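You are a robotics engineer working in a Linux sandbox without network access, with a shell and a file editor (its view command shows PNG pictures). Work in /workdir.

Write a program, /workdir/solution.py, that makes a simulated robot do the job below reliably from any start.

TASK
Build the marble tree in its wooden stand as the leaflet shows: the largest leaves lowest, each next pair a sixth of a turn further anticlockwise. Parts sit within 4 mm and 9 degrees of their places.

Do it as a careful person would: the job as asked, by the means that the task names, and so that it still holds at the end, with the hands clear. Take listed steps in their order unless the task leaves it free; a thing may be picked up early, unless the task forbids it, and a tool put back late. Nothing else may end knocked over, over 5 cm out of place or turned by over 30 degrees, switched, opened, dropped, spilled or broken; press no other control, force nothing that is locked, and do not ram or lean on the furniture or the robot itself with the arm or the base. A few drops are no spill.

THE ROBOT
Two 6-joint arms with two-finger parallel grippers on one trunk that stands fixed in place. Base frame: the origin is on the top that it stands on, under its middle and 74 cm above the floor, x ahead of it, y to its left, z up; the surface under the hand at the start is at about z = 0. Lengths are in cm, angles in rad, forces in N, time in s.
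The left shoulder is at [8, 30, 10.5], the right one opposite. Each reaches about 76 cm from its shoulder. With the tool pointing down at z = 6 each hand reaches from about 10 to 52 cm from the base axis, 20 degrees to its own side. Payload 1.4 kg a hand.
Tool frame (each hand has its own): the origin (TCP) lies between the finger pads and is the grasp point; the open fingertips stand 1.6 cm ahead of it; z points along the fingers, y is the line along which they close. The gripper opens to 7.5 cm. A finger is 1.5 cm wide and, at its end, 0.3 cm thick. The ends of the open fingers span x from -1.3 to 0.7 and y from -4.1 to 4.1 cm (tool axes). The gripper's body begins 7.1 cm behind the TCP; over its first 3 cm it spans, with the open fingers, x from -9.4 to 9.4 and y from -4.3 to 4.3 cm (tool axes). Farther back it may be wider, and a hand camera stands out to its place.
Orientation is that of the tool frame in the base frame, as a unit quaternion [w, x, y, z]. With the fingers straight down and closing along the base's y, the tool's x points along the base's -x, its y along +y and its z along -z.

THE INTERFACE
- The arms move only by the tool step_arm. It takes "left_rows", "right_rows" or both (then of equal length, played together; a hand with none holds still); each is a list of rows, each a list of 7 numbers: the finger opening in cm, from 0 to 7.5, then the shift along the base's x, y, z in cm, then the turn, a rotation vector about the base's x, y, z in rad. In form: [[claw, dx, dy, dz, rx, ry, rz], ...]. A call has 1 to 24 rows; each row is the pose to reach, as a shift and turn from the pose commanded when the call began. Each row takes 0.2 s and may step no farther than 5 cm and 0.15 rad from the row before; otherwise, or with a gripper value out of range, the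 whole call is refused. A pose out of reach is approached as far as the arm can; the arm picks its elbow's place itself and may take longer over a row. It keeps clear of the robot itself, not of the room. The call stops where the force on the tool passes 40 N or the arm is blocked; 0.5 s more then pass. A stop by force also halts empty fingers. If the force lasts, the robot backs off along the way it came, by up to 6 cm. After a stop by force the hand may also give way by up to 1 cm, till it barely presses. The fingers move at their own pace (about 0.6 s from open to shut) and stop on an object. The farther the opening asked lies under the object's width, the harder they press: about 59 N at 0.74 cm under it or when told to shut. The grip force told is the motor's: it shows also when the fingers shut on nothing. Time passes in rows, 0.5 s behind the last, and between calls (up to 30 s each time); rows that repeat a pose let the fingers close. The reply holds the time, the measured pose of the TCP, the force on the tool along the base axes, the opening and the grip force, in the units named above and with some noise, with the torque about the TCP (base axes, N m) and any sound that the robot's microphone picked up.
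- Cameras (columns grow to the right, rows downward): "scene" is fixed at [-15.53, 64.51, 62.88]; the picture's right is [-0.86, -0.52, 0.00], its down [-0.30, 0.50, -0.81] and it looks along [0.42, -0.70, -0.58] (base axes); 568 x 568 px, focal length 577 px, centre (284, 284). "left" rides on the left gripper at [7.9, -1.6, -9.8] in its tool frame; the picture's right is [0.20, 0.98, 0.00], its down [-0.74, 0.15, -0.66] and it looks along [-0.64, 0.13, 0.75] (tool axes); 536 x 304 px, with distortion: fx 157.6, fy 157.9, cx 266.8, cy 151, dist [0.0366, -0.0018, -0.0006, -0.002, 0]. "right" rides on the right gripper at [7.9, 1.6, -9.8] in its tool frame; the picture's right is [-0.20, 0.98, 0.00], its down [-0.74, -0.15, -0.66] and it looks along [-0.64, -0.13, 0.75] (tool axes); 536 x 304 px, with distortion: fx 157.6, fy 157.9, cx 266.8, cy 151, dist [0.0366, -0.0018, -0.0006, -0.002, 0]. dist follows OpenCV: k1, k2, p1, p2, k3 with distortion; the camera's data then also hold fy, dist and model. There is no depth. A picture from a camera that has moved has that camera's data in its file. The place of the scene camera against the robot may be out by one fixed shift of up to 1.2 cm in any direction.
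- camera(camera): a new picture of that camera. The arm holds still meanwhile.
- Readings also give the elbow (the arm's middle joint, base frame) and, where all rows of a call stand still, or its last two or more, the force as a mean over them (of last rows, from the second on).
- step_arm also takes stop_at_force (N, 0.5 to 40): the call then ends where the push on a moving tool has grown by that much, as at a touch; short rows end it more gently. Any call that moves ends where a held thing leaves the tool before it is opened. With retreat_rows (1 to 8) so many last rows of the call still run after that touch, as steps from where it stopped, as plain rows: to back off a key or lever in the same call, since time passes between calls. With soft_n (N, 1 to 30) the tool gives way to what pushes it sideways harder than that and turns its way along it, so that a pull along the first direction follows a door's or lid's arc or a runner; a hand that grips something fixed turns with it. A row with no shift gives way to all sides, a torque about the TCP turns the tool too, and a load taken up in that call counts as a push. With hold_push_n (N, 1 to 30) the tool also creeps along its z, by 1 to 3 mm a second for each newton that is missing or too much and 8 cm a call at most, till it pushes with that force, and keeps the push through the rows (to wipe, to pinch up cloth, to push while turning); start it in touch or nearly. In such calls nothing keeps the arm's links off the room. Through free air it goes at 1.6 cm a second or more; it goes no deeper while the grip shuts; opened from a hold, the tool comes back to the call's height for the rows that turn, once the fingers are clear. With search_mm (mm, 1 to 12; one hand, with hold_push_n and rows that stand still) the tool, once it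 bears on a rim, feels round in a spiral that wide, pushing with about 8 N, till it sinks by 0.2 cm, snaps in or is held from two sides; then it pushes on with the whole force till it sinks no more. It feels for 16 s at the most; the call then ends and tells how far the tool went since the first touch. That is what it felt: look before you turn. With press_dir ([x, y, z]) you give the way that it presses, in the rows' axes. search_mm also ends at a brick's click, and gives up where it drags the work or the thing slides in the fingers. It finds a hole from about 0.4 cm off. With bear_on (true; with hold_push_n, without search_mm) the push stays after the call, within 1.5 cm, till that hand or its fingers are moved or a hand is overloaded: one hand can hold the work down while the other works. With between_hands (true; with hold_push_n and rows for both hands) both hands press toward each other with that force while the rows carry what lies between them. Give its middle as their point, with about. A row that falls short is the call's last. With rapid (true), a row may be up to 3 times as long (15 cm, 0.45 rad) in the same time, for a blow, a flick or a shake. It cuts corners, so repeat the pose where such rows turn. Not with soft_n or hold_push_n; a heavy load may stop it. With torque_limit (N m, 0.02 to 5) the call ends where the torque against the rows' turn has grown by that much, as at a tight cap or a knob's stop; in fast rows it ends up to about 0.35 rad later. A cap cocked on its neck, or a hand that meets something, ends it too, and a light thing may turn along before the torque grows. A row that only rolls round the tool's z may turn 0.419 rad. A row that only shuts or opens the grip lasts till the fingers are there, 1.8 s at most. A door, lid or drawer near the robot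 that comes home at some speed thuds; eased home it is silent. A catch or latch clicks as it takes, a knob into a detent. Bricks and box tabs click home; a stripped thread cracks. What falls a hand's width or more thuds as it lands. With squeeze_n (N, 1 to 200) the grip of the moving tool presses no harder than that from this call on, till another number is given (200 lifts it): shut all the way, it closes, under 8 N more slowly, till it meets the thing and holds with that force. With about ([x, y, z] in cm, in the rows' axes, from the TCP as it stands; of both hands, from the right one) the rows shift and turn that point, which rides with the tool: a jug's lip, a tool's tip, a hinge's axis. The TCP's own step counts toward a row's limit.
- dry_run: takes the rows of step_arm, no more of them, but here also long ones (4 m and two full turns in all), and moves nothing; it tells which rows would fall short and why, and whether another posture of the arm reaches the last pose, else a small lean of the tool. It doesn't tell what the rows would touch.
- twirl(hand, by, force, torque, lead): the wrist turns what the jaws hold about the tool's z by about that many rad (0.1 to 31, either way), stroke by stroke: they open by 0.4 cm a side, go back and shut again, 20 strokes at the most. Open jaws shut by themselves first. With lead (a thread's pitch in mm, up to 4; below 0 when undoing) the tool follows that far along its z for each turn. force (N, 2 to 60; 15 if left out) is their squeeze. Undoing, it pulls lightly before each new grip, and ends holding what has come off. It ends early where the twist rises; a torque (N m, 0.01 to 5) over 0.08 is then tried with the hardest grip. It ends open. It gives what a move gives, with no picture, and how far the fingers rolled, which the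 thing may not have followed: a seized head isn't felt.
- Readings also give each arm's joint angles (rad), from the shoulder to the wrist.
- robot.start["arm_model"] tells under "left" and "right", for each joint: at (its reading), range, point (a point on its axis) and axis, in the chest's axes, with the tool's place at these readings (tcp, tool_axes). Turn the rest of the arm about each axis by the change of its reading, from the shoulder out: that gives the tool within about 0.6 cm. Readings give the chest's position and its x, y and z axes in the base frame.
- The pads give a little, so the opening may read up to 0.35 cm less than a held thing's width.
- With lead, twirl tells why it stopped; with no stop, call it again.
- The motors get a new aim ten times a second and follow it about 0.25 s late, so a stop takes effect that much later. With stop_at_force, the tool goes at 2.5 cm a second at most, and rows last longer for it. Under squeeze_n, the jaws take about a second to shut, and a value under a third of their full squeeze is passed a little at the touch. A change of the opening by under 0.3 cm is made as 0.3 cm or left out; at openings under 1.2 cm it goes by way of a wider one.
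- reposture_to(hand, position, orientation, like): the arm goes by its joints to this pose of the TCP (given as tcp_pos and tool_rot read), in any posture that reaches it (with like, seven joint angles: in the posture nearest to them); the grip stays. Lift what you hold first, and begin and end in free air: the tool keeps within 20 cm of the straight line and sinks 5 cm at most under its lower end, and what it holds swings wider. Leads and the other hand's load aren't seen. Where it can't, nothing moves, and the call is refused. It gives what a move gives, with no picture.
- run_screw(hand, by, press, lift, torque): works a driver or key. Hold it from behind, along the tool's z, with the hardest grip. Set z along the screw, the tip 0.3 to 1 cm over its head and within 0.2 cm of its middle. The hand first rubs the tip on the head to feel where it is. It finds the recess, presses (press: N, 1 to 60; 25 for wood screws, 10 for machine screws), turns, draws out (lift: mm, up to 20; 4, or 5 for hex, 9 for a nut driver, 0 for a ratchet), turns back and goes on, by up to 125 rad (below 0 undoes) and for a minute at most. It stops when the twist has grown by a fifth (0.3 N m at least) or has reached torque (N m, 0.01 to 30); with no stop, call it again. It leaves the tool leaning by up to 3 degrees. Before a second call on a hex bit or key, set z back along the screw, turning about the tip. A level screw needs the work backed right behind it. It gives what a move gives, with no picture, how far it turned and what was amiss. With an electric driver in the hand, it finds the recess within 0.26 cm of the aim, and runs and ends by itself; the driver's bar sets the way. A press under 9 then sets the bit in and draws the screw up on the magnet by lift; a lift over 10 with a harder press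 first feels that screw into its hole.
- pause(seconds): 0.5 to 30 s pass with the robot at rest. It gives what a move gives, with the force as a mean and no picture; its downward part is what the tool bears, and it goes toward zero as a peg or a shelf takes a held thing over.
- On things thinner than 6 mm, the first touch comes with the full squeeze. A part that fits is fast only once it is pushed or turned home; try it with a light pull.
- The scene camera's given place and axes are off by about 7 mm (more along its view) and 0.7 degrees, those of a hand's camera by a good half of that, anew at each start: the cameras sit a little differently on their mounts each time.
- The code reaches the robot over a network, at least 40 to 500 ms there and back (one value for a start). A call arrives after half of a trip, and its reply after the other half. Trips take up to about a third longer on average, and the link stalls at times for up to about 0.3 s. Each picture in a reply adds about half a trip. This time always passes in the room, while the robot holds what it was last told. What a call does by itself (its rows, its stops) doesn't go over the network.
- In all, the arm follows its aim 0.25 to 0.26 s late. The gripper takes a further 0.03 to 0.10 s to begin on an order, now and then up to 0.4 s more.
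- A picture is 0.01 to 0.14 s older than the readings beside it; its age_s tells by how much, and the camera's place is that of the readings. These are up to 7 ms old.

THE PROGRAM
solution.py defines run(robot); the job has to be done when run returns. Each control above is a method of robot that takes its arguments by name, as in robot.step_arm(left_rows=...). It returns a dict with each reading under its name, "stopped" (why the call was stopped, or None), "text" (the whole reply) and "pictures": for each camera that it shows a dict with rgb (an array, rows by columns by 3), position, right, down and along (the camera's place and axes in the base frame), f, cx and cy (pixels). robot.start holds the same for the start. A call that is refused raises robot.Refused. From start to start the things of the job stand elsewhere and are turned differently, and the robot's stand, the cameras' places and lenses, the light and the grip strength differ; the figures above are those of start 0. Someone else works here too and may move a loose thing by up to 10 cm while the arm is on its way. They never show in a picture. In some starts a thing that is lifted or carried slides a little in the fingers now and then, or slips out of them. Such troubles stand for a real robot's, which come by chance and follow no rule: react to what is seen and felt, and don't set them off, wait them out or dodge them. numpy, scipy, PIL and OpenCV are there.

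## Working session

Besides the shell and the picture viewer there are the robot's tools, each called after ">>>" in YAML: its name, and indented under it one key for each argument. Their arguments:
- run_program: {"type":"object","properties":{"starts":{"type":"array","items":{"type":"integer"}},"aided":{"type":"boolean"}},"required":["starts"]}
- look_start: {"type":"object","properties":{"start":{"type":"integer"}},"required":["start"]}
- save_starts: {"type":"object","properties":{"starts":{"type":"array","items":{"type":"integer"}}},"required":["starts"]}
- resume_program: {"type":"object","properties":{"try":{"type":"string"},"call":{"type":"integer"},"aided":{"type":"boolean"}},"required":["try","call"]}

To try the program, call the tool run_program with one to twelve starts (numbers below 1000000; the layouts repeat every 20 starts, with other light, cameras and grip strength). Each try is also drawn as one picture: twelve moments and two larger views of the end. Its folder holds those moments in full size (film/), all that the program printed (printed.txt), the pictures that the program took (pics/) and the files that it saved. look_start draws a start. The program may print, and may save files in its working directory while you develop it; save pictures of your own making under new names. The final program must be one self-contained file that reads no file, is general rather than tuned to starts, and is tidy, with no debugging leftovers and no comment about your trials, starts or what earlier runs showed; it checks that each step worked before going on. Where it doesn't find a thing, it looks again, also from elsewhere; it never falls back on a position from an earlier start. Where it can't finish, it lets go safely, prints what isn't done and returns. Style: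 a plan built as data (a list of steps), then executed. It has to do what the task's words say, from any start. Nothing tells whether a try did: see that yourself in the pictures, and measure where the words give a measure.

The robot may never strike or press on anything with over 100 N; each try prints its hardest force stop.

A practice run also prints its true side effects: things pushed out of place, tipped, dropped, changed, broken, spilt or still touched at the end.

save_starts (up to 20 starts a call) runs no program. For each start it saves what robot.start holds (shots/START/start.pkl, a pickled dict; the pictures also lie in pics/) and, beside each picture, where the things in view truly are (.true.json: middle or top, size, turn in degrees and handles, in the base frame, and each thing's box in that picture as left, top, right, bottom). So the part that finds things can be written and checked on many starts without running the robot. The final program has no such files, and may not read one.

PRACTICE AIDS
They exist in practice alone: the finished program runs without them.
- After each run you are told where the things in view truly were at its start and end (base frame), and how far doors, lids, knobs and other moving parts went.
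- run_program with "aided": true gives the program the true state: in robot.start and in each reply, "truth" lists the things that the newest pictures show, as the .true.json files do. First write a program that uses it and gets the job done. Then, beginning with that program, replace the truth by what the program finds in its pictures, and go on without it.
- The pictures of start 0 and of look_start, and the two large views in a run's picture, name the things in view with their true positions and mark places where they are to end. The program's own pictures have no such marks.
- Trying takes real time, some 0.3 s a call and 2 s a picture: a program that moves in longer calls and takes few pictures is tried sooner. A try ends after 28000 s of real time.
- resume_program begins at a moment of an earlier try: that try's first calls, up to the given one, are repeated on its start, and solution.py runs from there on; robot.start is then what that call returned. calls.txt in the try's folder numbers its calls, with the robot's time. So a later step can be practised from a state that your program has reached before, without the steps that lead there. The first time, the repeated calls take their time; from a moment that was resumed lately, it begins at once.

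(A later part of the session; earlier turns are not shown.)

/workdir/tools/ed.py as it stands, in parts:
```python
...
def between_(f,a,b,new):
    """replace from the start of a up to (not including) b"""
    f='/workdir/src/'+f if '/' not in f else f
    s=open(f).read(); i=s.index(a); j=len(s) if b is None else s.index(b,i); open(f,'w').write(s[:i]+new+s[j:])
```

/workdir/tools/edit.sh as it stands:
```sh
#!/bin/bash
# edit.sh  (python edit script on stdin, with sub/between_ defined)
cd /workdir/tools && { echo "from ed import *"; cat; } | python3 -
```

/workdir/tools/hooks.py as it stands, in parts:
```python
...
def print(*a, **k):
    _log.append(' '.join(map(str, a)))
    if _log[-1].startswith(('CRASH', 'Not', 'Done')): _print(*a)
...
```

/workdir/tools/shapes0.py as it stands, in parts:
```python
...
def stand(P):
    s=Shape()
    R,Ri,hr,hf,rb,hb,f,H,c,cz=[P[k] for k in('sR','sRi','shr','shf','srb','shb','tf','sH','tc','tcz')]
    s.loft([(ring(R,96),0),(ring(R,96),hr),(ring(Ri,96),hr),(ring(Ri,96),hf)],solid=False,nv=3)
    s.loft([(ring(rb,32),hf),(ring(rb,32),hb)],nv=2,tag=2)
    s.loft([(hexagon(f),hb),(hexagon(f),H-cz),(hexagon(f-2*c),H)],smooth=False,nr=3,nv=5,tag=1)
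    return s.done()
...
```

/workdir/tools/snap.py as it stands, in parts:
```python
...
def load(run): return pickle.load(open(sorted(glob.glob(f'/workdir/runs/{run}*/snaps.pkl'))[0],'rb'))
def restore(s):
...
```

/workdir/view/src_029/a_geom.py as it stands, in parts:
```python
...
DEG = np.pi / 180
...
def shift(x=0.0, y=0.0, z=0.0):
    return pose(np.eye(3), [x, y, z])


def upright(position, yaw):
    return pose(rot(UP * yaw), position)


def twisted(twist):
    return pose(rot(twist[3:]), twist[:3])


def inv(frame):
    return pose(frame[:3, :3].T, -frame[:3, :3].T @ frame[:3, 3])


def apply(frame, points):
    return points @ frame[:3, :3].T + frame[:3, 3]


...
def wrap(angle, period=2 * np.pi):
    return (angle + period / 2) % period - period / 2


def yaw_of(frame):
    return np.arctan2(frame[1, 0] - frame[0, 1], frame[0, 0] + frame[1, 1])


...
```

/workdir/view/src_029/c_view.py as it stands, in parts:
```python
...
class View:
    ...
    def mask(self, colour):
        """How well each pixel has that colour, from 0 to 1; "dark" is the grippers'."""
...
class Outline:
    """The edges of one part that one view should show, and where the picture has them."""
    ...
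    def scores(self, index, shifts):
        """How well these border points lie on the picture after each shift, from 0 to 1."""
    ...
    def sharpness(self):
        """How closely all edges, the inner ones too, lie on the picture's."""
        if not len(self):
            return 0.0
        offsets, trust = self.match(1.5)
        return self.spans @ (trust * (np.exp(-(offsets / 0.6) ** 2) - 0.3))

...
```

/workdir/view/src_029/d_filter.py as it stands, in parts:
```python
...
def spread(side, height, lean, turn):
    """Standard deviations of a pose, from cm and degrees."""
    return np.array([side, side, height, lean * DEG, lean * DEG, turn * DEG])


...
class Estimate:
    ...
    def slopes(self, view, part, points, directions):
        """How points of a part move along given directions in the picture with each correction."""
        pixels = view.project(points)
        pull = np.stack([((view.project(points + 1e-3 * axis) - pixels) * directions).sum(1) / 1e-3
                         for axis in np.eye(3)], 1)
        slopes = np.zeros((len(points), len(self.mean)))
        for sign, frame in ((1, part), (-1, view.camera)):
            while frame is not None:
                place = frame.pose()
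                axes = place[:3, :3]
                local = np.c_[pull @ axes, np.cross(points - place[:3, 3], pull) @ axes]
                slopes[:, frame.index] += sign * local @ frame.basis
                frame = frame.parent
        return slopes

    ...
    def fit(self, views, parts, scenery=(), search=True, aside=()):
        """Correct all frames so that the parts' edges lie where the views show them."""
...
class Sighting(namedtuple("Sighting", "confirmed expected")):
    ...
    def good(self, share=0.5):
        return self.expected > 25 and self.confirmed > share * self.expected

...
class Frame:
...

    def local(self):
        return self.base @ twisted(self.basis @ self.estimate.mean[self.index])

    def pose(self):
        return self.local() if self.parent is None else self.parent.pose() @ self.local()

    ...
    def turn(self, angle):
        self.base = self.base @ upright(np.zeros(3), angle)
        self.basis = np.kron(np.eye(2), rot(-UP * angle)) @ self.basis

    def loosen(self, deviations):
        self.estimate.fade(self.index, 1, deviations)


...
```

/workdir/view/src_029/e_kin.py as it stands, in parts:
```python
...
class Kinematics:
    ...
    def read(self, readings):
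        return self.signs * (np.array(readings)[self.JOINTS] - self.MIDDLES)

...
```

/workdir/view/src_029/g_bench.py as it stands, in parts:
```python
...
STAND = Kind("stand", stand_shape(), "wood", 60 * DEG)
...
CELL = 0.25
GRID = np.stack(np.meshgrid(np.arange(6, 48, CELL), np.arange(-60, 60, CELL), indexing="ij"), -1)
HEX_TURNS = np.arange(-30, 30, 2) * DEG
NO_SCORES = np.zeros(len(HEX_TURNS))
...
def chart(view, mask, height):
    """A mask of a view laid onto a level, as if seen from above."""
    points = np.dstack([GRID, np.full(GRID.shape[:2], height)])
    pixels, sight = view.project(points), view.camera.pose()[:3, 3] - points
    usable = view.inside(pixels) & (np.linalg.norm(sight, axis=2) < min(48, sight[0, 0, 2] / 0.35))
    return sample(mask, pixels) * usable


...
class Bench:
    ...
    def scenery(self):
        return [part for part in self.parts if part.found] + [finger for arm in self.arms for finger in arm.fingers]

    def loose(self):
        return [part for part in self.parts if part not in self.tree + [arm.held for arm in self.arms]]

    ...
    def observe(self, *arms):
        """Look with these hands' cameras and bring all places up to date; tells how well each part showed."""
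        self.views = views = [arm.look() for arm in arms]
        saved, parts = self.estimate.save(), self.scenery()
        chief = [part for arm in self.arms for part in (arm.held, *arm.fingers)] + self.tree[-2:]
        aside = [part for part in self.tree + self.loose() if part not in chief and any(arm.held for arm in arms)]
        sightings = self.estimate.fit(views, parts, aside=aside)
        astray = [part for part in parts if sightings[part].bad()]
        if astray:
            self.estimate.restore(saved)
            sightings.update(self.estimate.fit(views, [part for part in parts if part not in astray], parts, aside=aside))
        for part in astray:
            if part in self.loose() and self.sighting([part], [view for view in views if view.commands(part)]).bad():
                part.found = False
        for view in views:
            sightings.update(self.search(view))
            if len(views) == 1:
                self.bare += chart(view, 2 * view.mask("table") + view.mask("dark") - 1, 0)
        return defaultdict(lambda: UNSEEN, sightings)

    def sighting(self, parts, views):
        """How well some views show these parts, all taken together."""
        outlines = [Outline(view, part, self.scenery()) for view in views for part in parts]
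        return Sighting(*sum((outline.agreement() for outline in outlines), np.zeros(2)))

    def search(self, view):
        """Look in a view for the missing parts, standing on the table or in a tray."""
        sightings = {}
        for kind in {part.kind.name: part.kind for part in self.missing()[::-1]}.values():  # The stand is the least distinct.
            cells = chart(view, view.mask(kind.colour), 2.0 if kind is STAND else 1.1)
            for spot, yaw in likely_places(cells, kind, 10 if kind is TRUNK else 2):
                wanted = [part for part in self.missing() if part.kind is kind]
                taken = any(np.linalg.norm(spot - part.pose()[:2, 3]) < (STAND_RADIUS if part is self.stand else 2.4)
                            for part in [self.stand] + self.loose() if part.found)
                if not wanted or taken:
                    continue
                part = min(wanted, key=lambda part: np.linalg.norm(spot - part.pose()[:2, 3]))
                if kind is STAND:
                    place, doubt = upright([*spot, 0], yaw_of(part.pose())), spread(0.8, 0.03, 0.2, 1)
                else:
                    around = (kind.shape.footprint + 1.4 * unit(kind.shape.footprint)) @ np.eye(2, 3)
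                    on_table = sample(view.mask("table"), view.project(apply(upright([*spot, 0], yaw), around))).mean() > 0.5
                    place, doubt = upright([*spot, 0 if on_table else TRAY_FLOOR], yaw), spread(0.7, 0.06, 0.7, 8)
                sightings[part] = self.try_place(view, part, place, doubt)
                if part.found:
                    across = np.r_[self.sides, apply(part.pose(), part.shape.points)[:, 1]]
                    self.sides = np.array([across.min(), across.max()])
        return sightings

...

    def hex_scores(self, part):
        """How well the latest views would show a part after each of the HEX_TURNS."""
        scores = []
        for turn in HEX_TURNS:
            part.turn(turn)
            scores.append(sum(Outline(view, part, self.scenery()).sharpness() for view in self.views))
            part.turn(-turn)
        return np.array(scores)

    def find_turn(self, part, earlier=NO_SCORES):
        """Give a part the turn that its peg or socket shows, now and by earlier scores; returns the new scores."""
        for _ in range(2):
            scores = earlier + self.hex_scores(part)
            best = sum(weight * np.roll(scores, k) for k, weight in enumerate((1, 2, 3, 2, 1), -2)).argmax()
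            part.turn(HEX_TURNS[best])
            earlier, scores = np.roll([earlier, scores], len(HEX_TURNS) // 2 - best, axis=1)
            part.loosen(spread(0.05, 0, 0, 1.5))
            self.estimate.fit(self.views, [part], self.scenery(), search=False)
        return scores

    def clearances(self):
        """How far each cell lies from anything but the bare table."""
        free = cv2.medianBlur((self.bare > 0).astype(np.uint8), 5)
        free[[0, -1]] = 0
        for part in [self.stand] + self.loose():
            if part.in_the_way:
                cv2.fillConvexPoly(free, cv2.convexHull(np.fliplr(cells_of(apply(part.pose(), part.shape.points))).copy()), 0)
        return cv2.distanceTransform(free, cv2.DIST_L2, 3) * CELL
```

View /workdir/view/a.png

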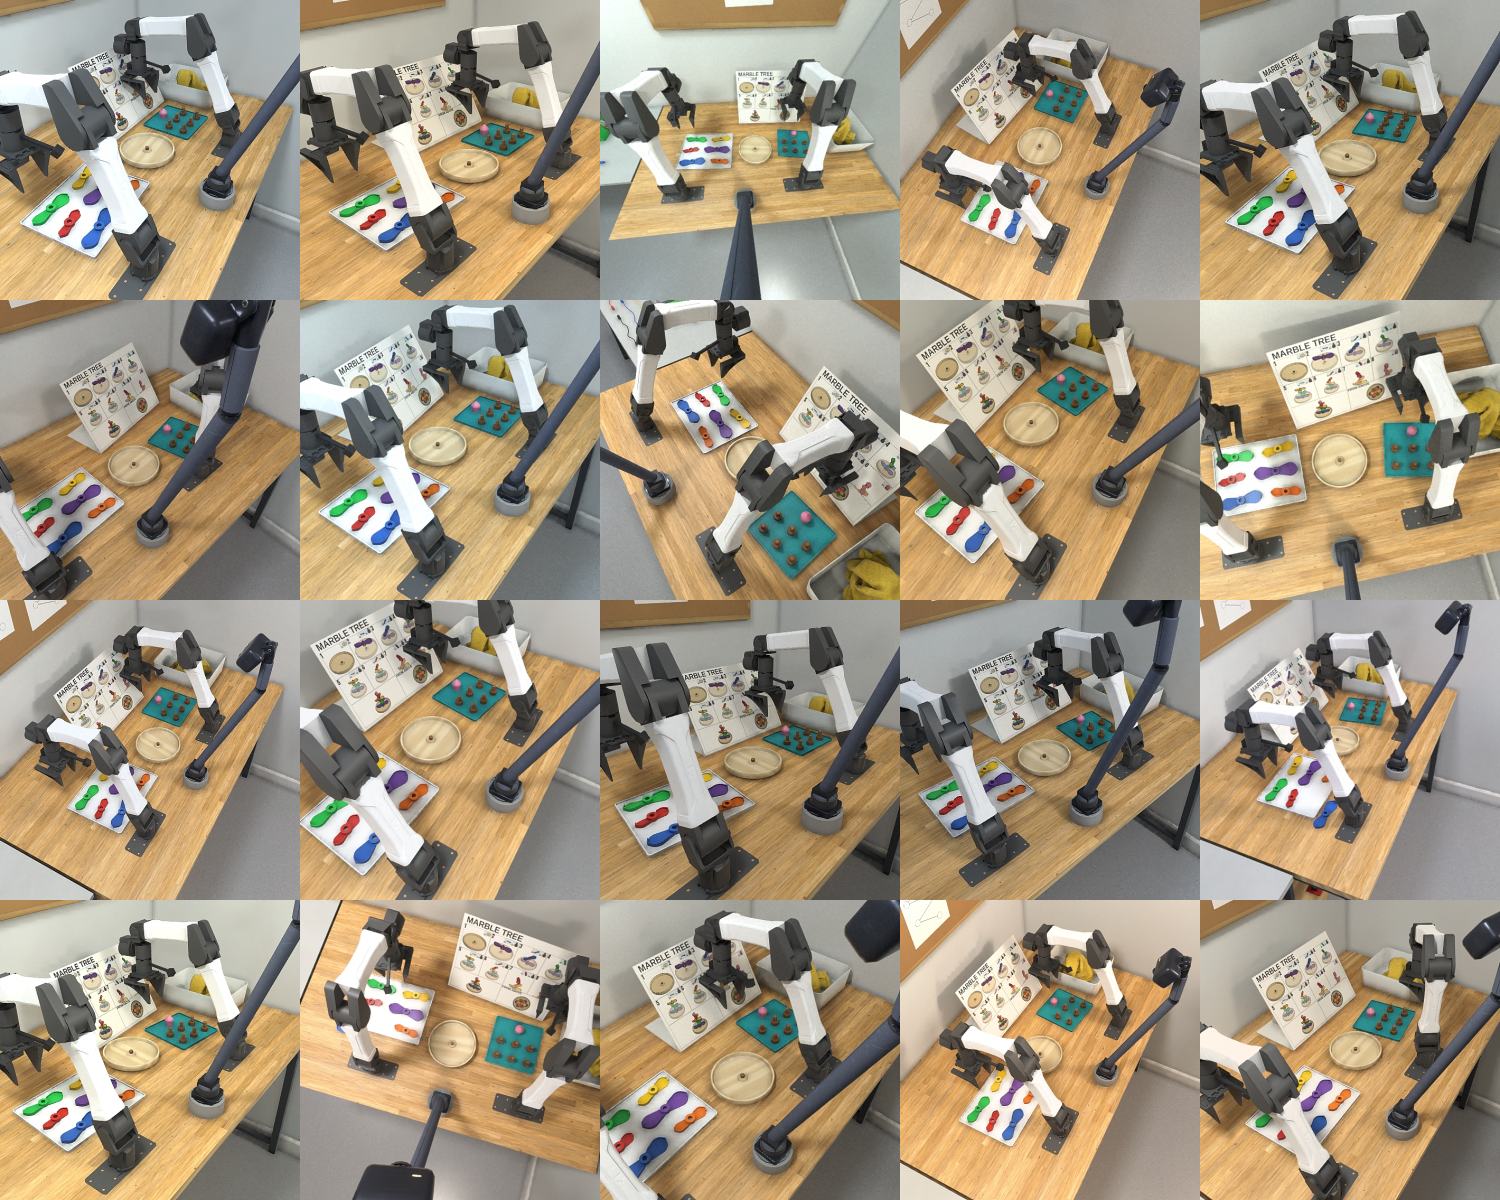

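```bash
cd /workdir; export OMP_NUM_THREADS=1 OPENBLAS_NUM_THREADS=1; cat tools/snap.py | head -40; cat tools/rel.py; cat runs/029*/debug.txt | grep "grasp call" | sed -E 's/.*miss \[ *([^]]*)\].*/\1/' | python3 -c "
import sys,numpy as np
a=np.array([l.split() for l in sys.stdin],float); print(len(a), np.percentile(np.hypot(a[:,0],a[:,1]),[50,90,99,100]), np.percentile(a[:,2],[0,1,50,90,99,100]))"
```

```text
from dev import *
class Fake:
    def __init__(s,k): s.start=pickle.load(open(f'shots/{k%20}/start.pkl','rb')); s.pics={}
    def camera(s,camera): return {'pictures':{camera:s.pics[camera]},**s.pics[camera].get('reply',{})}
_ti=Arm.take_in
Arm.take_in=lambda s,r:_ti(s,r) if s.side+'_tcp_pos' in r else None
_B={}
def frames(b): return [f for a in b.arms for f in (a.hand,a.camera,*a.fingers)]+b.parts
def load(run): return pickle.load(open(sorted(glob.glob(f'/workdir/runs/{run}*/snaps.pkl'))[0],'rb'))
def restore(s):
    if 'b' not in _B: _B['r']=Fake(0); _B['b']=Bench(_B['r'])
    b=_B['b']; F=frames(b); b.estimate.restore(s['est'] if len(s['est'])==3 else (*s['est'],_B.setdefault('u',b.estimate.unseen.copy())))
    for f,(p,base,basis,found,way) in zip(F,s['frames']):
        f.parent=None if p is None else F[p]; f.base=base.copy(); f.basis=basis.copy(); f.found=found; f.in_the_way=way
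    n=0
    for f in [f for a in b.arms for f in (a.hand,*a.fingers,a.camera)]+b.parts: f.index=np.arange(f.basis.shape[1])+n; n+=len(f.index)
    b.tree=[b.parts[i] for i in s['tree']]
    for a,(ang,w,held,g) in zip(b.arms,s['arms']): a.angles,a.width,a.gains=ang,w,g; a.held=None if held is None else b.parts[held]
    _B['r'].pics={c:p for c,p,_ in s['pics']}
    return b,[b.arms[c=='right'] for c,_,_ in s['pics']],[t for _,_,T in s['pics'] for t in T]
def outs(b,v): return [Outline(v,p,b.scenery()) for p in b.scenery() if v.may_show(p)]
if __name__=='__main__':
    # snap.py run zoom(0=full) looks...
    S=load(sys.argv[1]); z=float(sys.argv[2]); ims=[]
    for i in map(int,sys.argv[3:]):
        b,arms,T=restore(S[i]); s=b.observe(*arms)
        print(i,' '.join(f'{p.kind.name[:3] if p.kind else "f"}{v.confirmed:.0f}/{v.expected:.0f}' for p,v in s.items() if v.expected>0))
        held=[a.held for a in b.arms if a.held]
        for v in b.views:
            if z==0: ims.append(draw(v,outs(b,v),z=1.2))
            else:
                c=v.project((held[0] if held else b.tree[-1]).pose()[:3,3]) if len(arms)==2 else (268,80)
                ims.append(draw(v,outs(b,v),c,(320/z,200/z),z))
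    sheet(ims,'view/a.png',2)
# rel.py make RUN.. | rel.py [variant code]  : relative error held-vs-host on replayed line-up looks
from snap import *
import re,os,dev,multiprocessing as mp
def true_of(p,T):
    name={'stand':'tree stand','bud':'pink bud'}.get(p.kind.name,p.kind.name); c=apply(p.pose(),p.shape.points[:,2].max()/2*UP)
    t=min([t for t in T if t['name']==name],key=lambda t:np.linalg.norm(c-t['centre']),default=None)
    if t is None or np.linalg.norm(c-t['centre'])>2.5: return None
    return np.r_[c-t['centre'],wrap(yaw_of(p.pose())/DEG-t['yaw'],p.kind.symmetry/DEG),t['tilt']]
def one(item):
    tag,s=item; b,arms,T=restore(s); arm=[a for a in b.arms if a.held][0]; p=arm.held; host=[q for q in b.tree if q.colour not in LEAVES][-1]; out=[]
    def err():
        e1,e0=true_of(p,T),true_of(host,T)
        if e1 is None or e0 is None: return np.full(4,np.nan)
        h=np.arctan2(-arm.hand.pose()[0,1],arm.hand.pose()[1,1]); return np.r_[(e1-e0)[:3]@rot(UP*h),(e1-e0)[3]]
    out.append(err())
    for a in b.arms: b.estimate.fade(a.hand.index[-6:],1,POSTURE_DOUBT)
    b.stand.loosen(spread(.1,0,0,.7)); p.loosen(IN_HAND*[1,.3,1,.5,1,.1 if p.kind is TRUNK else 1])
    for k in range(2): look(b,arms,p,host)
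    out.append(err()); w=b.views[b.arms.index(b.other(arm))]
    sg=[b.sighting([p],[v]) for v in (b.views[b.arms.index(arm)],w)]+[b.sighting(b.tree[-2:],[w])]
    return tag,np.r_[out[0],out[1],np.linalg.norm(w.camera.pose()[:3,3]-p.pose()[:3,3]),[x.confirmed/max(1,x.expected) for x in sg]]
def look(b,arms,p,host): b.observe(*arms)
if __name__=='__main__':
    if sys.argv[1]=='make':
        items=[]
        for r in sys.argv[2:]:
            for d in sorted(glob.glob(f'runs/{r}_*')):
                S=pickle.load(open(d+'/snaps.pkl','rb')); L=open(d+'/debug.txt').read().split('\n'); last=None; seen=set(); step=None
                for l in L:
                    if l.startswith('=='): step=l.split(' call')[0][10:]
                    m=re.match(r'  look#(\d+) call\d+ lr',l)
                    if m: last=int(m.group(1))
                    if l.startswith('    go ') and step not in seen: seen.add(step); items.append((f'{d[5:]}:{last} {step}',S[last]))
        pickle.dump(items,open('view/rel.pkl','wb')); print(len(items)); sys.exit()
    exec(sys.argv[1],vars(dev)); items=pickle.load(open('view/rel.pkl','rb'))[::int(os.environ.get('STEP',1))]
    with mp.Pool(2) as P: R=P.map(one,items,4)
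    pickle.dump(R,open('view/relres.pkl','wb')); A=np.array([r for _,r in R]); kinds=np.array(['trunk' if 'trunk' in t else 'bud' if 'bud' in t else 'leaf' for t,_ in R]); ok=np.isfinite(A).all(1)
    for k in ('trunk','leaf','bud'):
        a=A[ok&(kinds==k)]; h=np.hypot(a[:,4],a[:,5])
        print(k,len(a),'mean',a[:,4:8].mean(0),'sd',a[:,4:8].std(0),'|h| 50/90/max',np.percentile(h,[50,90,100]),'>.14:',(h>.14).sum(),'(was',(np.hypot(a[:,0],a[:,1])>.14).sum(),') seen10%',np.percentile(a[:,9:],10,axis=0))
    w=np.argsort(-np.nan_to_num(np.hypot(A[:,4],A[:,5])))[:int(os.environ.get('N',0))]
    for i in w: print(R[i][0],R[i][1][4:])
111 [0.08062258 0.14       0.19944076 0.39051248] [-0.16  -0.13   0.     0.2    0.346  0.75 ]
```

```bash
cd /workdir; export OMP_NUM_THREADS=1 OPENBLAS_NUM_THREADS=1; (cd tools; true); time python3 tools/rel.py "pass"; tools/edit.sh <<'E'
sub('d_filter.py','''                place = frame.pose()
                axes = place[:3, :3]
                local = np.c_[pull @ axes, np.cross(points - place[:3, 3], pull) @ axes]
''','''                place = frame.pose()
                plain = (place @ inv(frame.correction()))[:3, :3]
                local = np.c_[pull @ plain, np.cross(points - place[:3, 3], pull) @ (plain + place[:3, :3]) / 2]
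''')
sub('d_filter.py','''    def local(self):
        return self.base @ twisted(self.basis @ self.estimate.mean[self.index])
''','''    def correction(self):
        return twisted(self.basis @ self.estimate.mean[self.index])

    def local(self):
        return self.base @ self.correction()
''')
E
python3 tools/rel.py "pass"; cat tools/sv.py
```

```text
trunk 54 mean [-0.   -0.01  0.04 -0.5 ] sd [0.05 0.04 0.05 0.83] |h| 50/90/max [0.06 0.09 0.11] >.14: 0 (was 0 ) seen10% [0.88 0.84 0.75]
leaf 54 mean [-0.02  0.01  0.02  0.35] sd [0.05 0.05 0.05 0.62] |h| 50/90/max [0.07 0.11 0.13] >.14: 0 (was 4 ) seen10% [0.86 0.86 0.87]
bud 7 mean [0.01 0.02 0.06 0.67] sd [0.04 0.05 0.03 0.55] |h| 50/90/max [0.06 0.11 0.11] >.14: 0 (was 2 ) seen10% [0.93 0.95 0.91]
trunk 54 mean [-0.   -0.01  0.04 -0.5 ] sd [0.05 0.04 0.05 0.83] |h| 50/90/max [0.06 0.09 0.11] >.14: 0 (was 0 ) seen10% [0.88 0.85 0.75]
leaf 54 mean [-0.02  0.01  0.02  0.35] sd [0.05 0.05 0.05 0.62] |h| 50/90/max [0.07 0.11 0.13] >.14: 0 (was 4 ) seen10% [0.87 0.86 0.87]
bud 7 mean [0.01 0.02 0.06 0.73] sd [0.04 0.05 0.03 0.55] |h| 50/90/max [0.06 0.11 0.11] >.14: 0 (was 2 ) seen10% [0.95 0.93 0.91]
# sv.py N : survey stress benchmark (recorded first looks, extra random arm errors)
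from snap import *
from snap import _B
import os,multiprocessing as mp
if not os.path.exists('view/sv.pkl'):
    D={}
    for f in sorted(glob.glob('runs/02[2-9]*/snaps.pkl')+glob.glob('runs/0[3-9]*/snaps.pkl')):
        S=pickle.load(open(f,'rb')); k=f.split('start')[1].split('/')[0]
        if len(S)>3 and S[0]['pics'][0][2] and k not in D:
            n=2+(not S[2]['frames'][8][3]); D[k]=S[:n+1+(k!='13')]
    pickle.dump(D,open('view/sv.pkl','wb'))
D=pickle.load(open('view/sv.pkl','rb'))
def one(a):
    k,seed=a; S=D[k]; R=np.random.default_rng(seed+int(k)*100); b,arms,T=restore(S[0]); truth={}; G=[]; Z=[]; b.sides=np.array([-34.5,34.5])
    extra={x.side:R.normal(size=21)*np.r_[ARM_DOUBT,POSTURE_DOUBT]*.6*(seed>0) for x in b.arms}
    for s in S:
        F=frames(b)
        for i,arm in enumerate(b.arms):
            ang=s['arms'][i][0]; keep=arm.kept(ang); b.estimate.fade(arm.hand.index[-6:],keep,POSTURE_DOUBT*np.sqrt(1-keep**2)); arm.angles=ang
            for f in (arm.hand,*arm.fingers): f.base=s['frames'][F.index(f)][1].copy()
            arm.hand.basis=s['frames'][F.index(arm.hand)][2]
        c,pic,T=s['pics'][0]; arm=b.arms[c=='right']; hand=camera_pose(pic)@inv(arm.camera.base)@twisted(arm.hand.basis@extra[c]); P=hand@arm.camera.base
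        _B['r'].pics={c:dict(pic,position=P[:3,3],right=P[:3,0],down=P[:3,1],along=P[:3,2])}; sg=b.observe(arm); G.append(sg[b.stand].confirmed/max(sg[b.stand].expected,1))
        for t in T: truth[t['name'],tuple(t['centre'])]=t
        ts=[t for t in truth.values() if 'stand' in t['name']]
        if b.stand.found and ts:
            i=b.stand.index[:2]; e=(b.stand.pose()[:2,3]-ts[-1]['centre'][:2])@b.stand.base[:2,:2]; Z.append(np.sqrt(e@np.linalg.solve(b.estimate.covariance[np.ix_(i,i)],e)))
    def err(p): return min((p.pose()[:2,3]-t['centre'][:2] for t in truth.values() if kind_of(t['name'])==kind_of(p.kind.name if p.kind not in(STAND,BUD) else {'stand':'tree stand','bud':'pink bud'}[p.kind.name])),key=np.linalg.norm,default=np.zeros(2))
    E=[err(p) for p in b.parts[1:] if p.found]; m=np.mean(E,0)
    return k,seed,max(Z,default=0),np.linalg.norm(err(b.stand)) if b.stand.found else np.nan,len(Z)-len(S),G[-1],np.array(G).round(2)
if __name__=='__main__':
    if len(sys.argv)>2: exec(sys.argv[2],sys.modules['dev'].__dict__)
    with mp.Pool(2) as P: R=P.map(one,[(k,s) for k in D for s in range(int(sys.argv[1]))],1)
    A=np.array([r[2:6] for r in R]); print(len(R),'cases; missed',np.isnan(A[:,1]).sum(),'z 50/90/max',np.percentile(A[:,0],[50,90,100]),'err',np.nanpercentile(A[:,1],[50,90,100]),'late',A[:,2].mean().round(2),'agree',np.percentile(A[:,3],[5,20,50]))
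    print(' '.join(f'{r[0]}/{r[1]}'+(f':z{r[2]:.1f},{r[3]:.1f},{r[6]}' if os.environ.get('V') else '') for r in R if not r[3]<2.0 or r[5]<.5))
real	1m21.822s
user	2m36.665s
sys	0m1.264s
```

```bash
cd /workdir; export OMP_NUM_THREADS=1 OPENBLAS_NUM_THREADS=1; tools/edit.sh <<'E'
sub('g_bench.py','np.arange(6, 48, CELL)','np.arange(4, 58, CELL)')
sub('g_bench.py','''HEX_TURNS =''','''LEAFLET_SIDE = (GRID[..., 0] > 42) & (GRID[..., 1] < 10)
HEX_TURNS =''')
sub('g_bench.py','''            cells = chart(view, view.mask(kind.colour), 2.0 if kind is STAND else 1.1)
''','''            cells = chart(view, view.mask(kind.colour), 2.0 if kind is STAND else 1.1) * (GRID[..., 0] < 48)
''')
sub('g_bench.py','''    def clearances(self):''','''    def from_leaflet(self):
        """How far each cell lies from the leaflet: from any wide patch on its side that is not known to be bare table."""
        _, labels = cv2.connectedComponents(cv2.medianBlur((self.bare > 0).astype(np.uint8), 5))
        covered = ~np.isin(labels, np.setdiff1d(labels[~LEAFLET_SIDE], 0))
        wide = cv2.morphologyEx(covered.astype(np.uint8), cv2.MORPH_OPEN, np.ones((int(7 / CELL) | 1,) * 2, np.uint8))
        return cv2.distanceTransform(1 - wide * LEAFLET_SIDE, cv2.DIST_L2, 3) * CELL

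    def clearances(self):''')
E
cat > tools/q5.py <<'E'
# leaflet keep-out from the bare map: q5.py nlooks RUN..
from snap import *
import multiprocessing as mp
def one(a):
    run,n=a; S=load(run); bare=0; L=None; G=np.zeros(GRID.shape[:2])
    for s in S[:n]:
        if len(s['pics'])==1:
            b,arms,T=restore(s); b.bare=b.bare*0; b.observe(*arms); bare=bare+b.bare
            L=next((t for t in T if 'leaflet' in t['name']),L)
    b.bare=bare; D=b.from_leaflet(); im=np.dstack([(D==0)*200,(bare>0)*110,(bare<0)*110]).astype(np.uint8)
    if L:
        P=apply(upright(L['centre'],L['yaw']*DEG),np.array([[-21,-9.65,0],[21,-9.65,0],[21,9.65,0],[-21,9.65,0]])); cv2.polylines(im,[((P[:,1::-1]-GRID[0,0,::-1])/CELL).astype(np.int32)],True,(255,255,255))
    return im[::-1,::-1][:130]
if __name__=='__main__':
    with mp.Pool(2) as P: ims=P.map(one,[(r,int(n)) for r in sys.argv[2:] for n in sys.argv[1].split(',')],1)
    k=len(sys.argv[1].split(',')); cv2.imwrite('view/a.png',np.vstack([np.hstack(ims[i:i+k]) for i in range(0,len(ims),k)]))
E
time python3 tools/q5.py 6,60 029_start14 029_start15 029_start16 029_start17 029_start18 029_start19 029_start0 030_start2 030_start8
```

```text
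real	0m59.763s
user	1m46.965s
sys	0m2.026s
```

View /workdir/view/a.png

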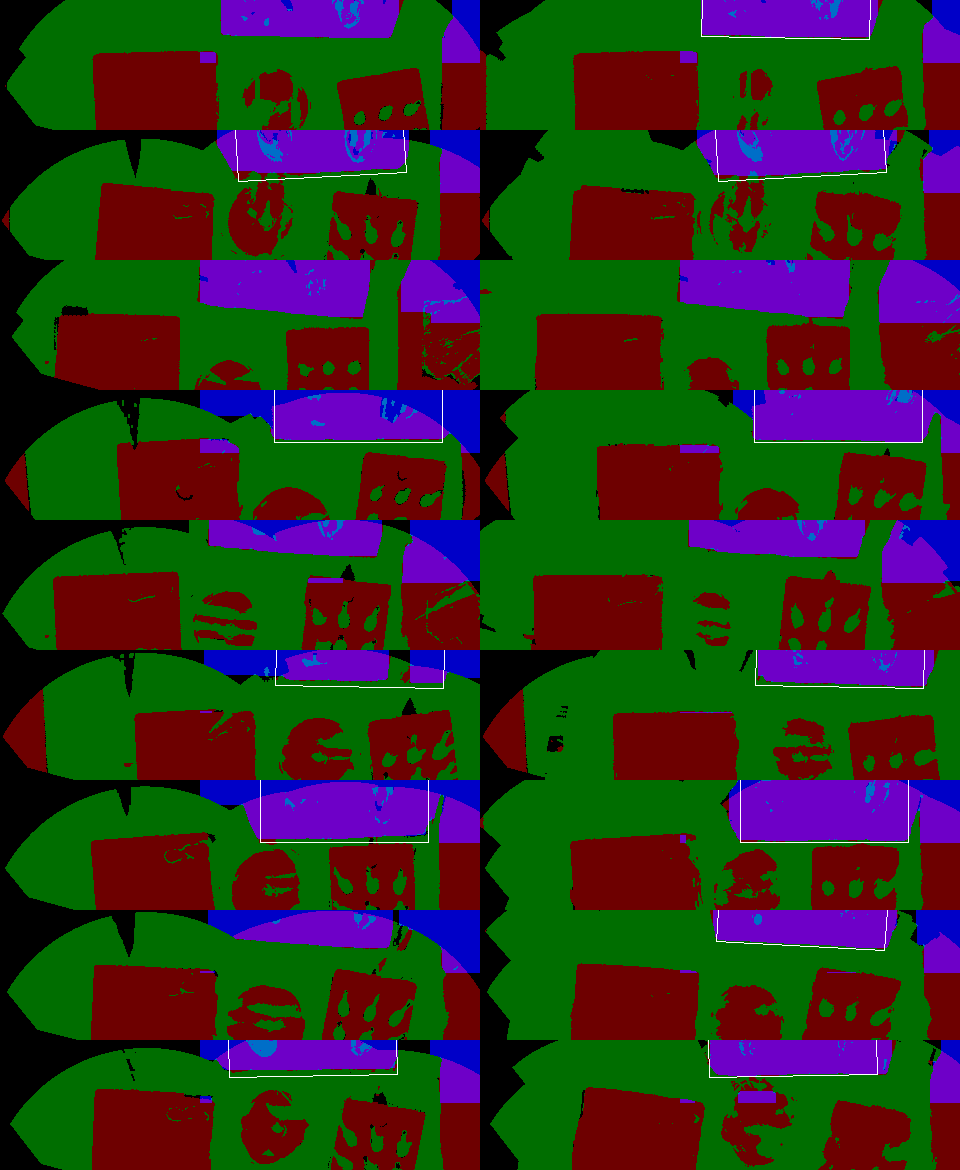

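```bash
cd /workdir; export OMP_NUM_THREADS=1 OPENBLAS_NUM_THREADS=1; tools/edit.sh <<'E'
between_('g_bench.py','    def from_leaflet(self):','    def clearances(self):','''    def from_leaflet(self):
        """How far each cell lies from the leaflet, which begins where the table ahead is no longer seen to be bare."""
        votes = cv2.blur(np.where(self.bare > 0, 1.0, -1.5), (int(5 / CELL), 1)) * LEAFLET_SIDE
        before = np.arange(len(GRID))[:, None] < votes.cumsum(0).argmax(0) - 2
        return cv2.distanceTransform((before | ~LEAFLET_SIDE).astype(np.uint8), cv2.DIST_L2, 3) * CELL

''')
sub('g_bench.py','''                self.bare += chart(view, 2 * view.mask("table") + view.mask("dark") - 1, 0)
''','''                passing = [view.mask(part.colour) for part in self.loose() if part.strayed] + [view.mask("dark")]
                self.bare += chart(view, 2 * view.mask("table") + np.max(passing, 0) - 1, 0)
''')
E
grep -n "def between_" -A8 tools/edit.sh; sed -n '/def from_leaflet/,/def clearances/p' src/g_bench.py | tail -4; time python3 tools/q5.py 6,60 029_start14 029_start15 029_start16 029_start17 029_start18 029_start19 029_start0 030_start2 030_start8
```

```text
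        before = np.arange(len(GRID))[:, None] < votes.cumsum(0).argmax(0) - 2
        return cv2.distanceTransform((before | ~LEAFLET_SIDE).astype(np.uint8), cv2.DIST_L2, 3) * CELL

    def clearances(self):
real	0m58.947s
user	1m46.383s
sys	0m1.510s
```

View /workdir/view/a.png

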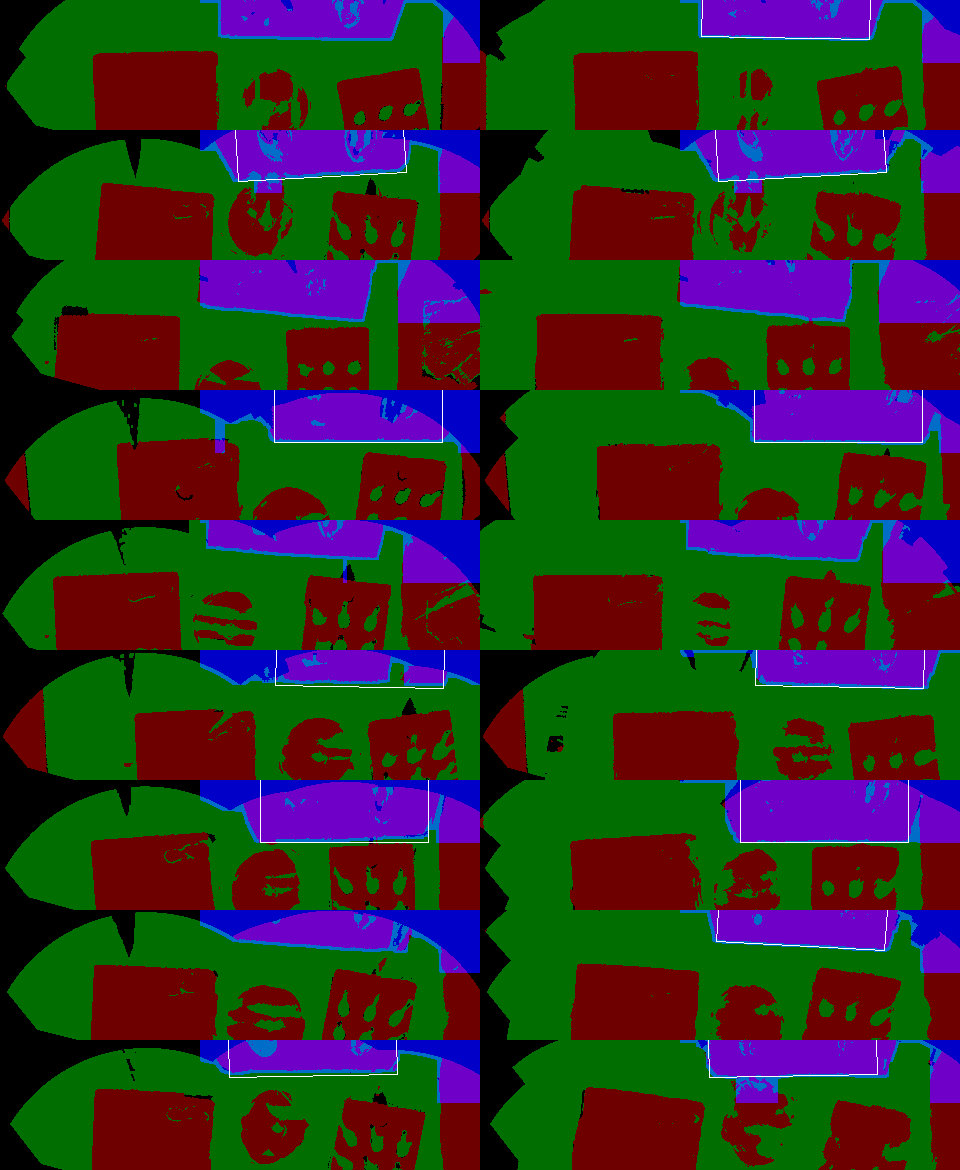

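```bash
cd /workdir; export OMP_NUM_THREADS=1 OPENBLAS_NUM_THREADS=1; grep -A3 "fingers shut to 0.00" runs/030_start5/debug.txt | head -2 | cut -c1-100; cat > tools/q6.py <<'E'
# does a loosened stand follow a nudge? recorded looks with a displaced belief
from snap import *
import multiprocessing as mp
S=load('030_start2')+load('030_start8'); R=np.random.default_rng(0)
I=[i for i,s in enumerate(S) if len(s['tree'])>2 and len(s['pics'])==1 and 'sought' in s and any('stand' in t['name'] for t in s['pics'][0][2])]
def one(a):
    i,d,w=a; b,arms,T=restore(S[i]); b.observe(*arms); P=b.stand.pose(); g0=b.sighting(b.tree,b.views)
    if not g0.good(.6) or g0.expected<200: return None
    b,arms,T=restore(S[i]); b.stand.base=shift(*d,0)@b.stand.base; b.stand.turn(w*DEG); b.stand.loosen(spread(*eval(sys.argv[1]))); b.observe(*arms)
    if len(sys.argv)>2: exec(sys.argv[2])
    Q=b.stand.pose(); return w,np.hypot(*d),np.hypot(*(Q-P)[:2,3]),wrap(yaw_of(Q)-yaw_of(P))/DEG
A=[(i,R.normal(size=2)*.8,R.choice([-25,-15,-8,0,8,15,25])) for i in I[::2]]
with mp.Pool(2) as P: r=np.array([x for x in P.map(one,A) if x])
for w in (0,8,15,25): x=r[abs(r[:,0])==w]; print(w,len(x),'ok',((x[:,2]<.4)&(abs(x[:,3])<2.5)).sum())
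E
time python3 tools/q6.py "(.7,0,0,8)"
```

```text
Trouble: the fingers shut to 0.00 cm on the trunk piece
  look#111 call468 r sta0.33 pur0.11 blu0.12 gre0.09 yel0.90 bud0.99 tru0.02
0 7 ok 7
8 28 ok 24
15 33 ok 21
25 44 ok 15
real	1m43.758s
user	3m17.445s
sys	0m1.663s
```

```bash
cd /workdir; export OMP_NUM_THREADS=1 OPENBLAS_NUM_THREADS=1; tools/edit.sh <<'E'
sub('g_bench.py','''    def hex_scores(self, part):
        """How well the latest views would show a part after each of the HEX_TURNS."""
''','''    def riders(self, part):
        """A part with those that it carries."""
        return self.tree if part is self.stand else [part]

    def hex_scores(self, part):
        """How well the latest views would show a part after each of the HEX_TURNS."""
''')
sub('g_bench.py','''            scores.append(sum(Outline(view, part, self.scenery()).sharpness() for view in self.views))
''','''            scores.append(sum(Outline(view, rider, self.scenery()).sharpness()
                              for view, rider in product(self.views, self.riders(part))))
''')
sub('g_bench.py','''self.estimate.fit(self.views, [part], self.scenery(), search=False)''','''self.estimate.fit(self.views, self.riders(part), self.scenery(), search=False)''')
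E
sed -i 's/I\[::2\]/I[::3]/' tools/q6.py; time python3 tools/q6.py "(.7,0,0,8)" "b.stand.loosen(spread(.5,0,0,5)); b.find_turn(b.stand)"
```

```text
0 6 ok 6
8 14 ok 14
15 24 ok 20
25 33 ok 24
real	2m49.522s
user	5m15.416s
sys	0m1.354s
```

```bash
cd /workdir; python3 - <<'E'
import glob,re,numpy as np
for f in sorted(glob.glob('runs/0[23][089]_*/debug.txt')):
    L=open(f).read().split('\n'); mv=''
    for i,l in enumerate(L):
        if l.startswith('  move'): mv=l[7:42]
        if l.startswith('    grasp call') and not L[i+1].startswith('    grasp'):
            m=np.array(re.search(r'miss \[([^]]*)\]',l).group(1).split(),float)
            if m[2]>.2 or np.hypot(*m[:2])>.3: print(f[5:-10],mv,m,l[l.index(' F '):],'|',L[i+1][:50])
E
```

```text
020_start0 left cost 1.90 at [22.17 26.59  0.3 [ 0.29 -0.02  0.43]  F [-0.7, 0.9, 3.9] w 3.75 |     settle call148 miss [-0.12  0.3  -0.18] [ 0.08
020_start4 left cost 1.37 at [38.56 11.15  0.3 [ 0.09 -0.01  0.27]  F [-0.6, 0.6, 3.0] w 3.78 |     settle call241 miss [-0.1   0.11 -0.92] [-0.35
028_start13 left cost 9.19 rough w1.2 at [ 29.2 [ 0.12 -0.    0.58]  F [-0.2, 0.0, 1.5] w 2.51 |     settle call42 miss [ 0.13 -0.16 -0.02] [-0.17 
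029_start0 left cost 2.04 true w2.8 at [21.75  [ 0.39 -0.02  0.26]  F [-0.6, 0.3, 3.7] w 3.86 |     settle call149 miss [ 0.05  0.31 -0.13] [ 0.26
029_start0 right cost 1.42 true w2.8 at [22.91 [ 0.08 -0.08  0.26]  F [0.5, 0.4, 1.0] w 3.78 |    STOP 397 stopped in row 4 (right hand): the hel
029_start14 left cost 7.45 true w2.8 at [16.47  [-0.13 -0.05  0.31]  F [0.0, 0.4, 1.6] w 3.85 |     settle call171 miss [-0.01 -0.24  0.05] [-0.42
029_start14 right cost 0.78 true w2.8 at [23.93 [ 0.12 -0.01  0.3 ]  F [0.7, 1.2, 0.1] w 3.8 |     settle call407 miss [-0.11 -0.17 -0.53] [-0.16
029_start15 right cost 2.57 true w2.8 at [21.85 [ 0.1  -0.14  0.75]  F [0.5, 0.6, -0.1] w 3.81 | Trouble: the fingers shut to 0.00 cm on the blue l
029_start15 right cost 2.66 true w2.8 at [21.84 [-0.03 -0.11  0.27]  F [-0.3, 0.3, 1.4] w 3.81 |     settle call195 miss [-0.1  -0.15 -0.07] [-0.27
029_start15 right cost 0.96 true w2.8 at [20.8  [ 0.06 -0.1   0.24]  F [-0.5, -1.6, 0.1] w 3.81 |     settle call451 miss [-0.12 -0.06 -0.71] [-0.49
029_start17 right cost 1.90 true w2.8 at [22.32 [0.1  0.07 0.28]  F [0.2, 0.1, 0.7] w 3.8 |     settle call463 miss [-0.31 -0.04 -0.31] [-0.32
029_start19 right cost 1.23 true w2.8 at [21.2  [ 0.14 -0.03  0.35]  F [0.6, 1.1, -0.1] w 3.78 |     settle call122 miss [ 0.08 -0.2   0.14] [-0.05
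029_start19 right cost 1.41 true w2.8 at [28.87 [0.05 0.05 0.25]  F [0.2, 0.5, 0.7] w 3.8 |     settle call327 miss [ 0.01 -0.11 -0.73] [ 0.04
030_start5 right cost 12.11 rough w1.2 at [ 27 [-0.38  0.9   0.53]  F [-4.6, -1.6, 17.6] w 3.98 | Trouble: the fingers shut to 0.00 cm on the trunk 
030_start5 right cost 14.22 rough w3.3 at [ 26 [ 0.07 -0.1   0.69]  F [0.1, -0.7, 14.9] w 4.56 | Trouble: the fingers shut to 2.69 cm on the bud
030_start5 right cost 14.65 rough w3.3 at [ 26 [0.06 0.06 0.42]  F [1.2, -2.5, 13.0] w 4.59 |     settle call881 miss [0.11 0.16 0.06] [ 0.81 -0
030_start8 right cost 12.87 rough w2.8 at [ 30 [1.65 0.32 1.02]  F [-2.1, -0.3, 7.1] w 2.48 | Trouble: the fingers shut to 0.00 cm on the trunk 
```

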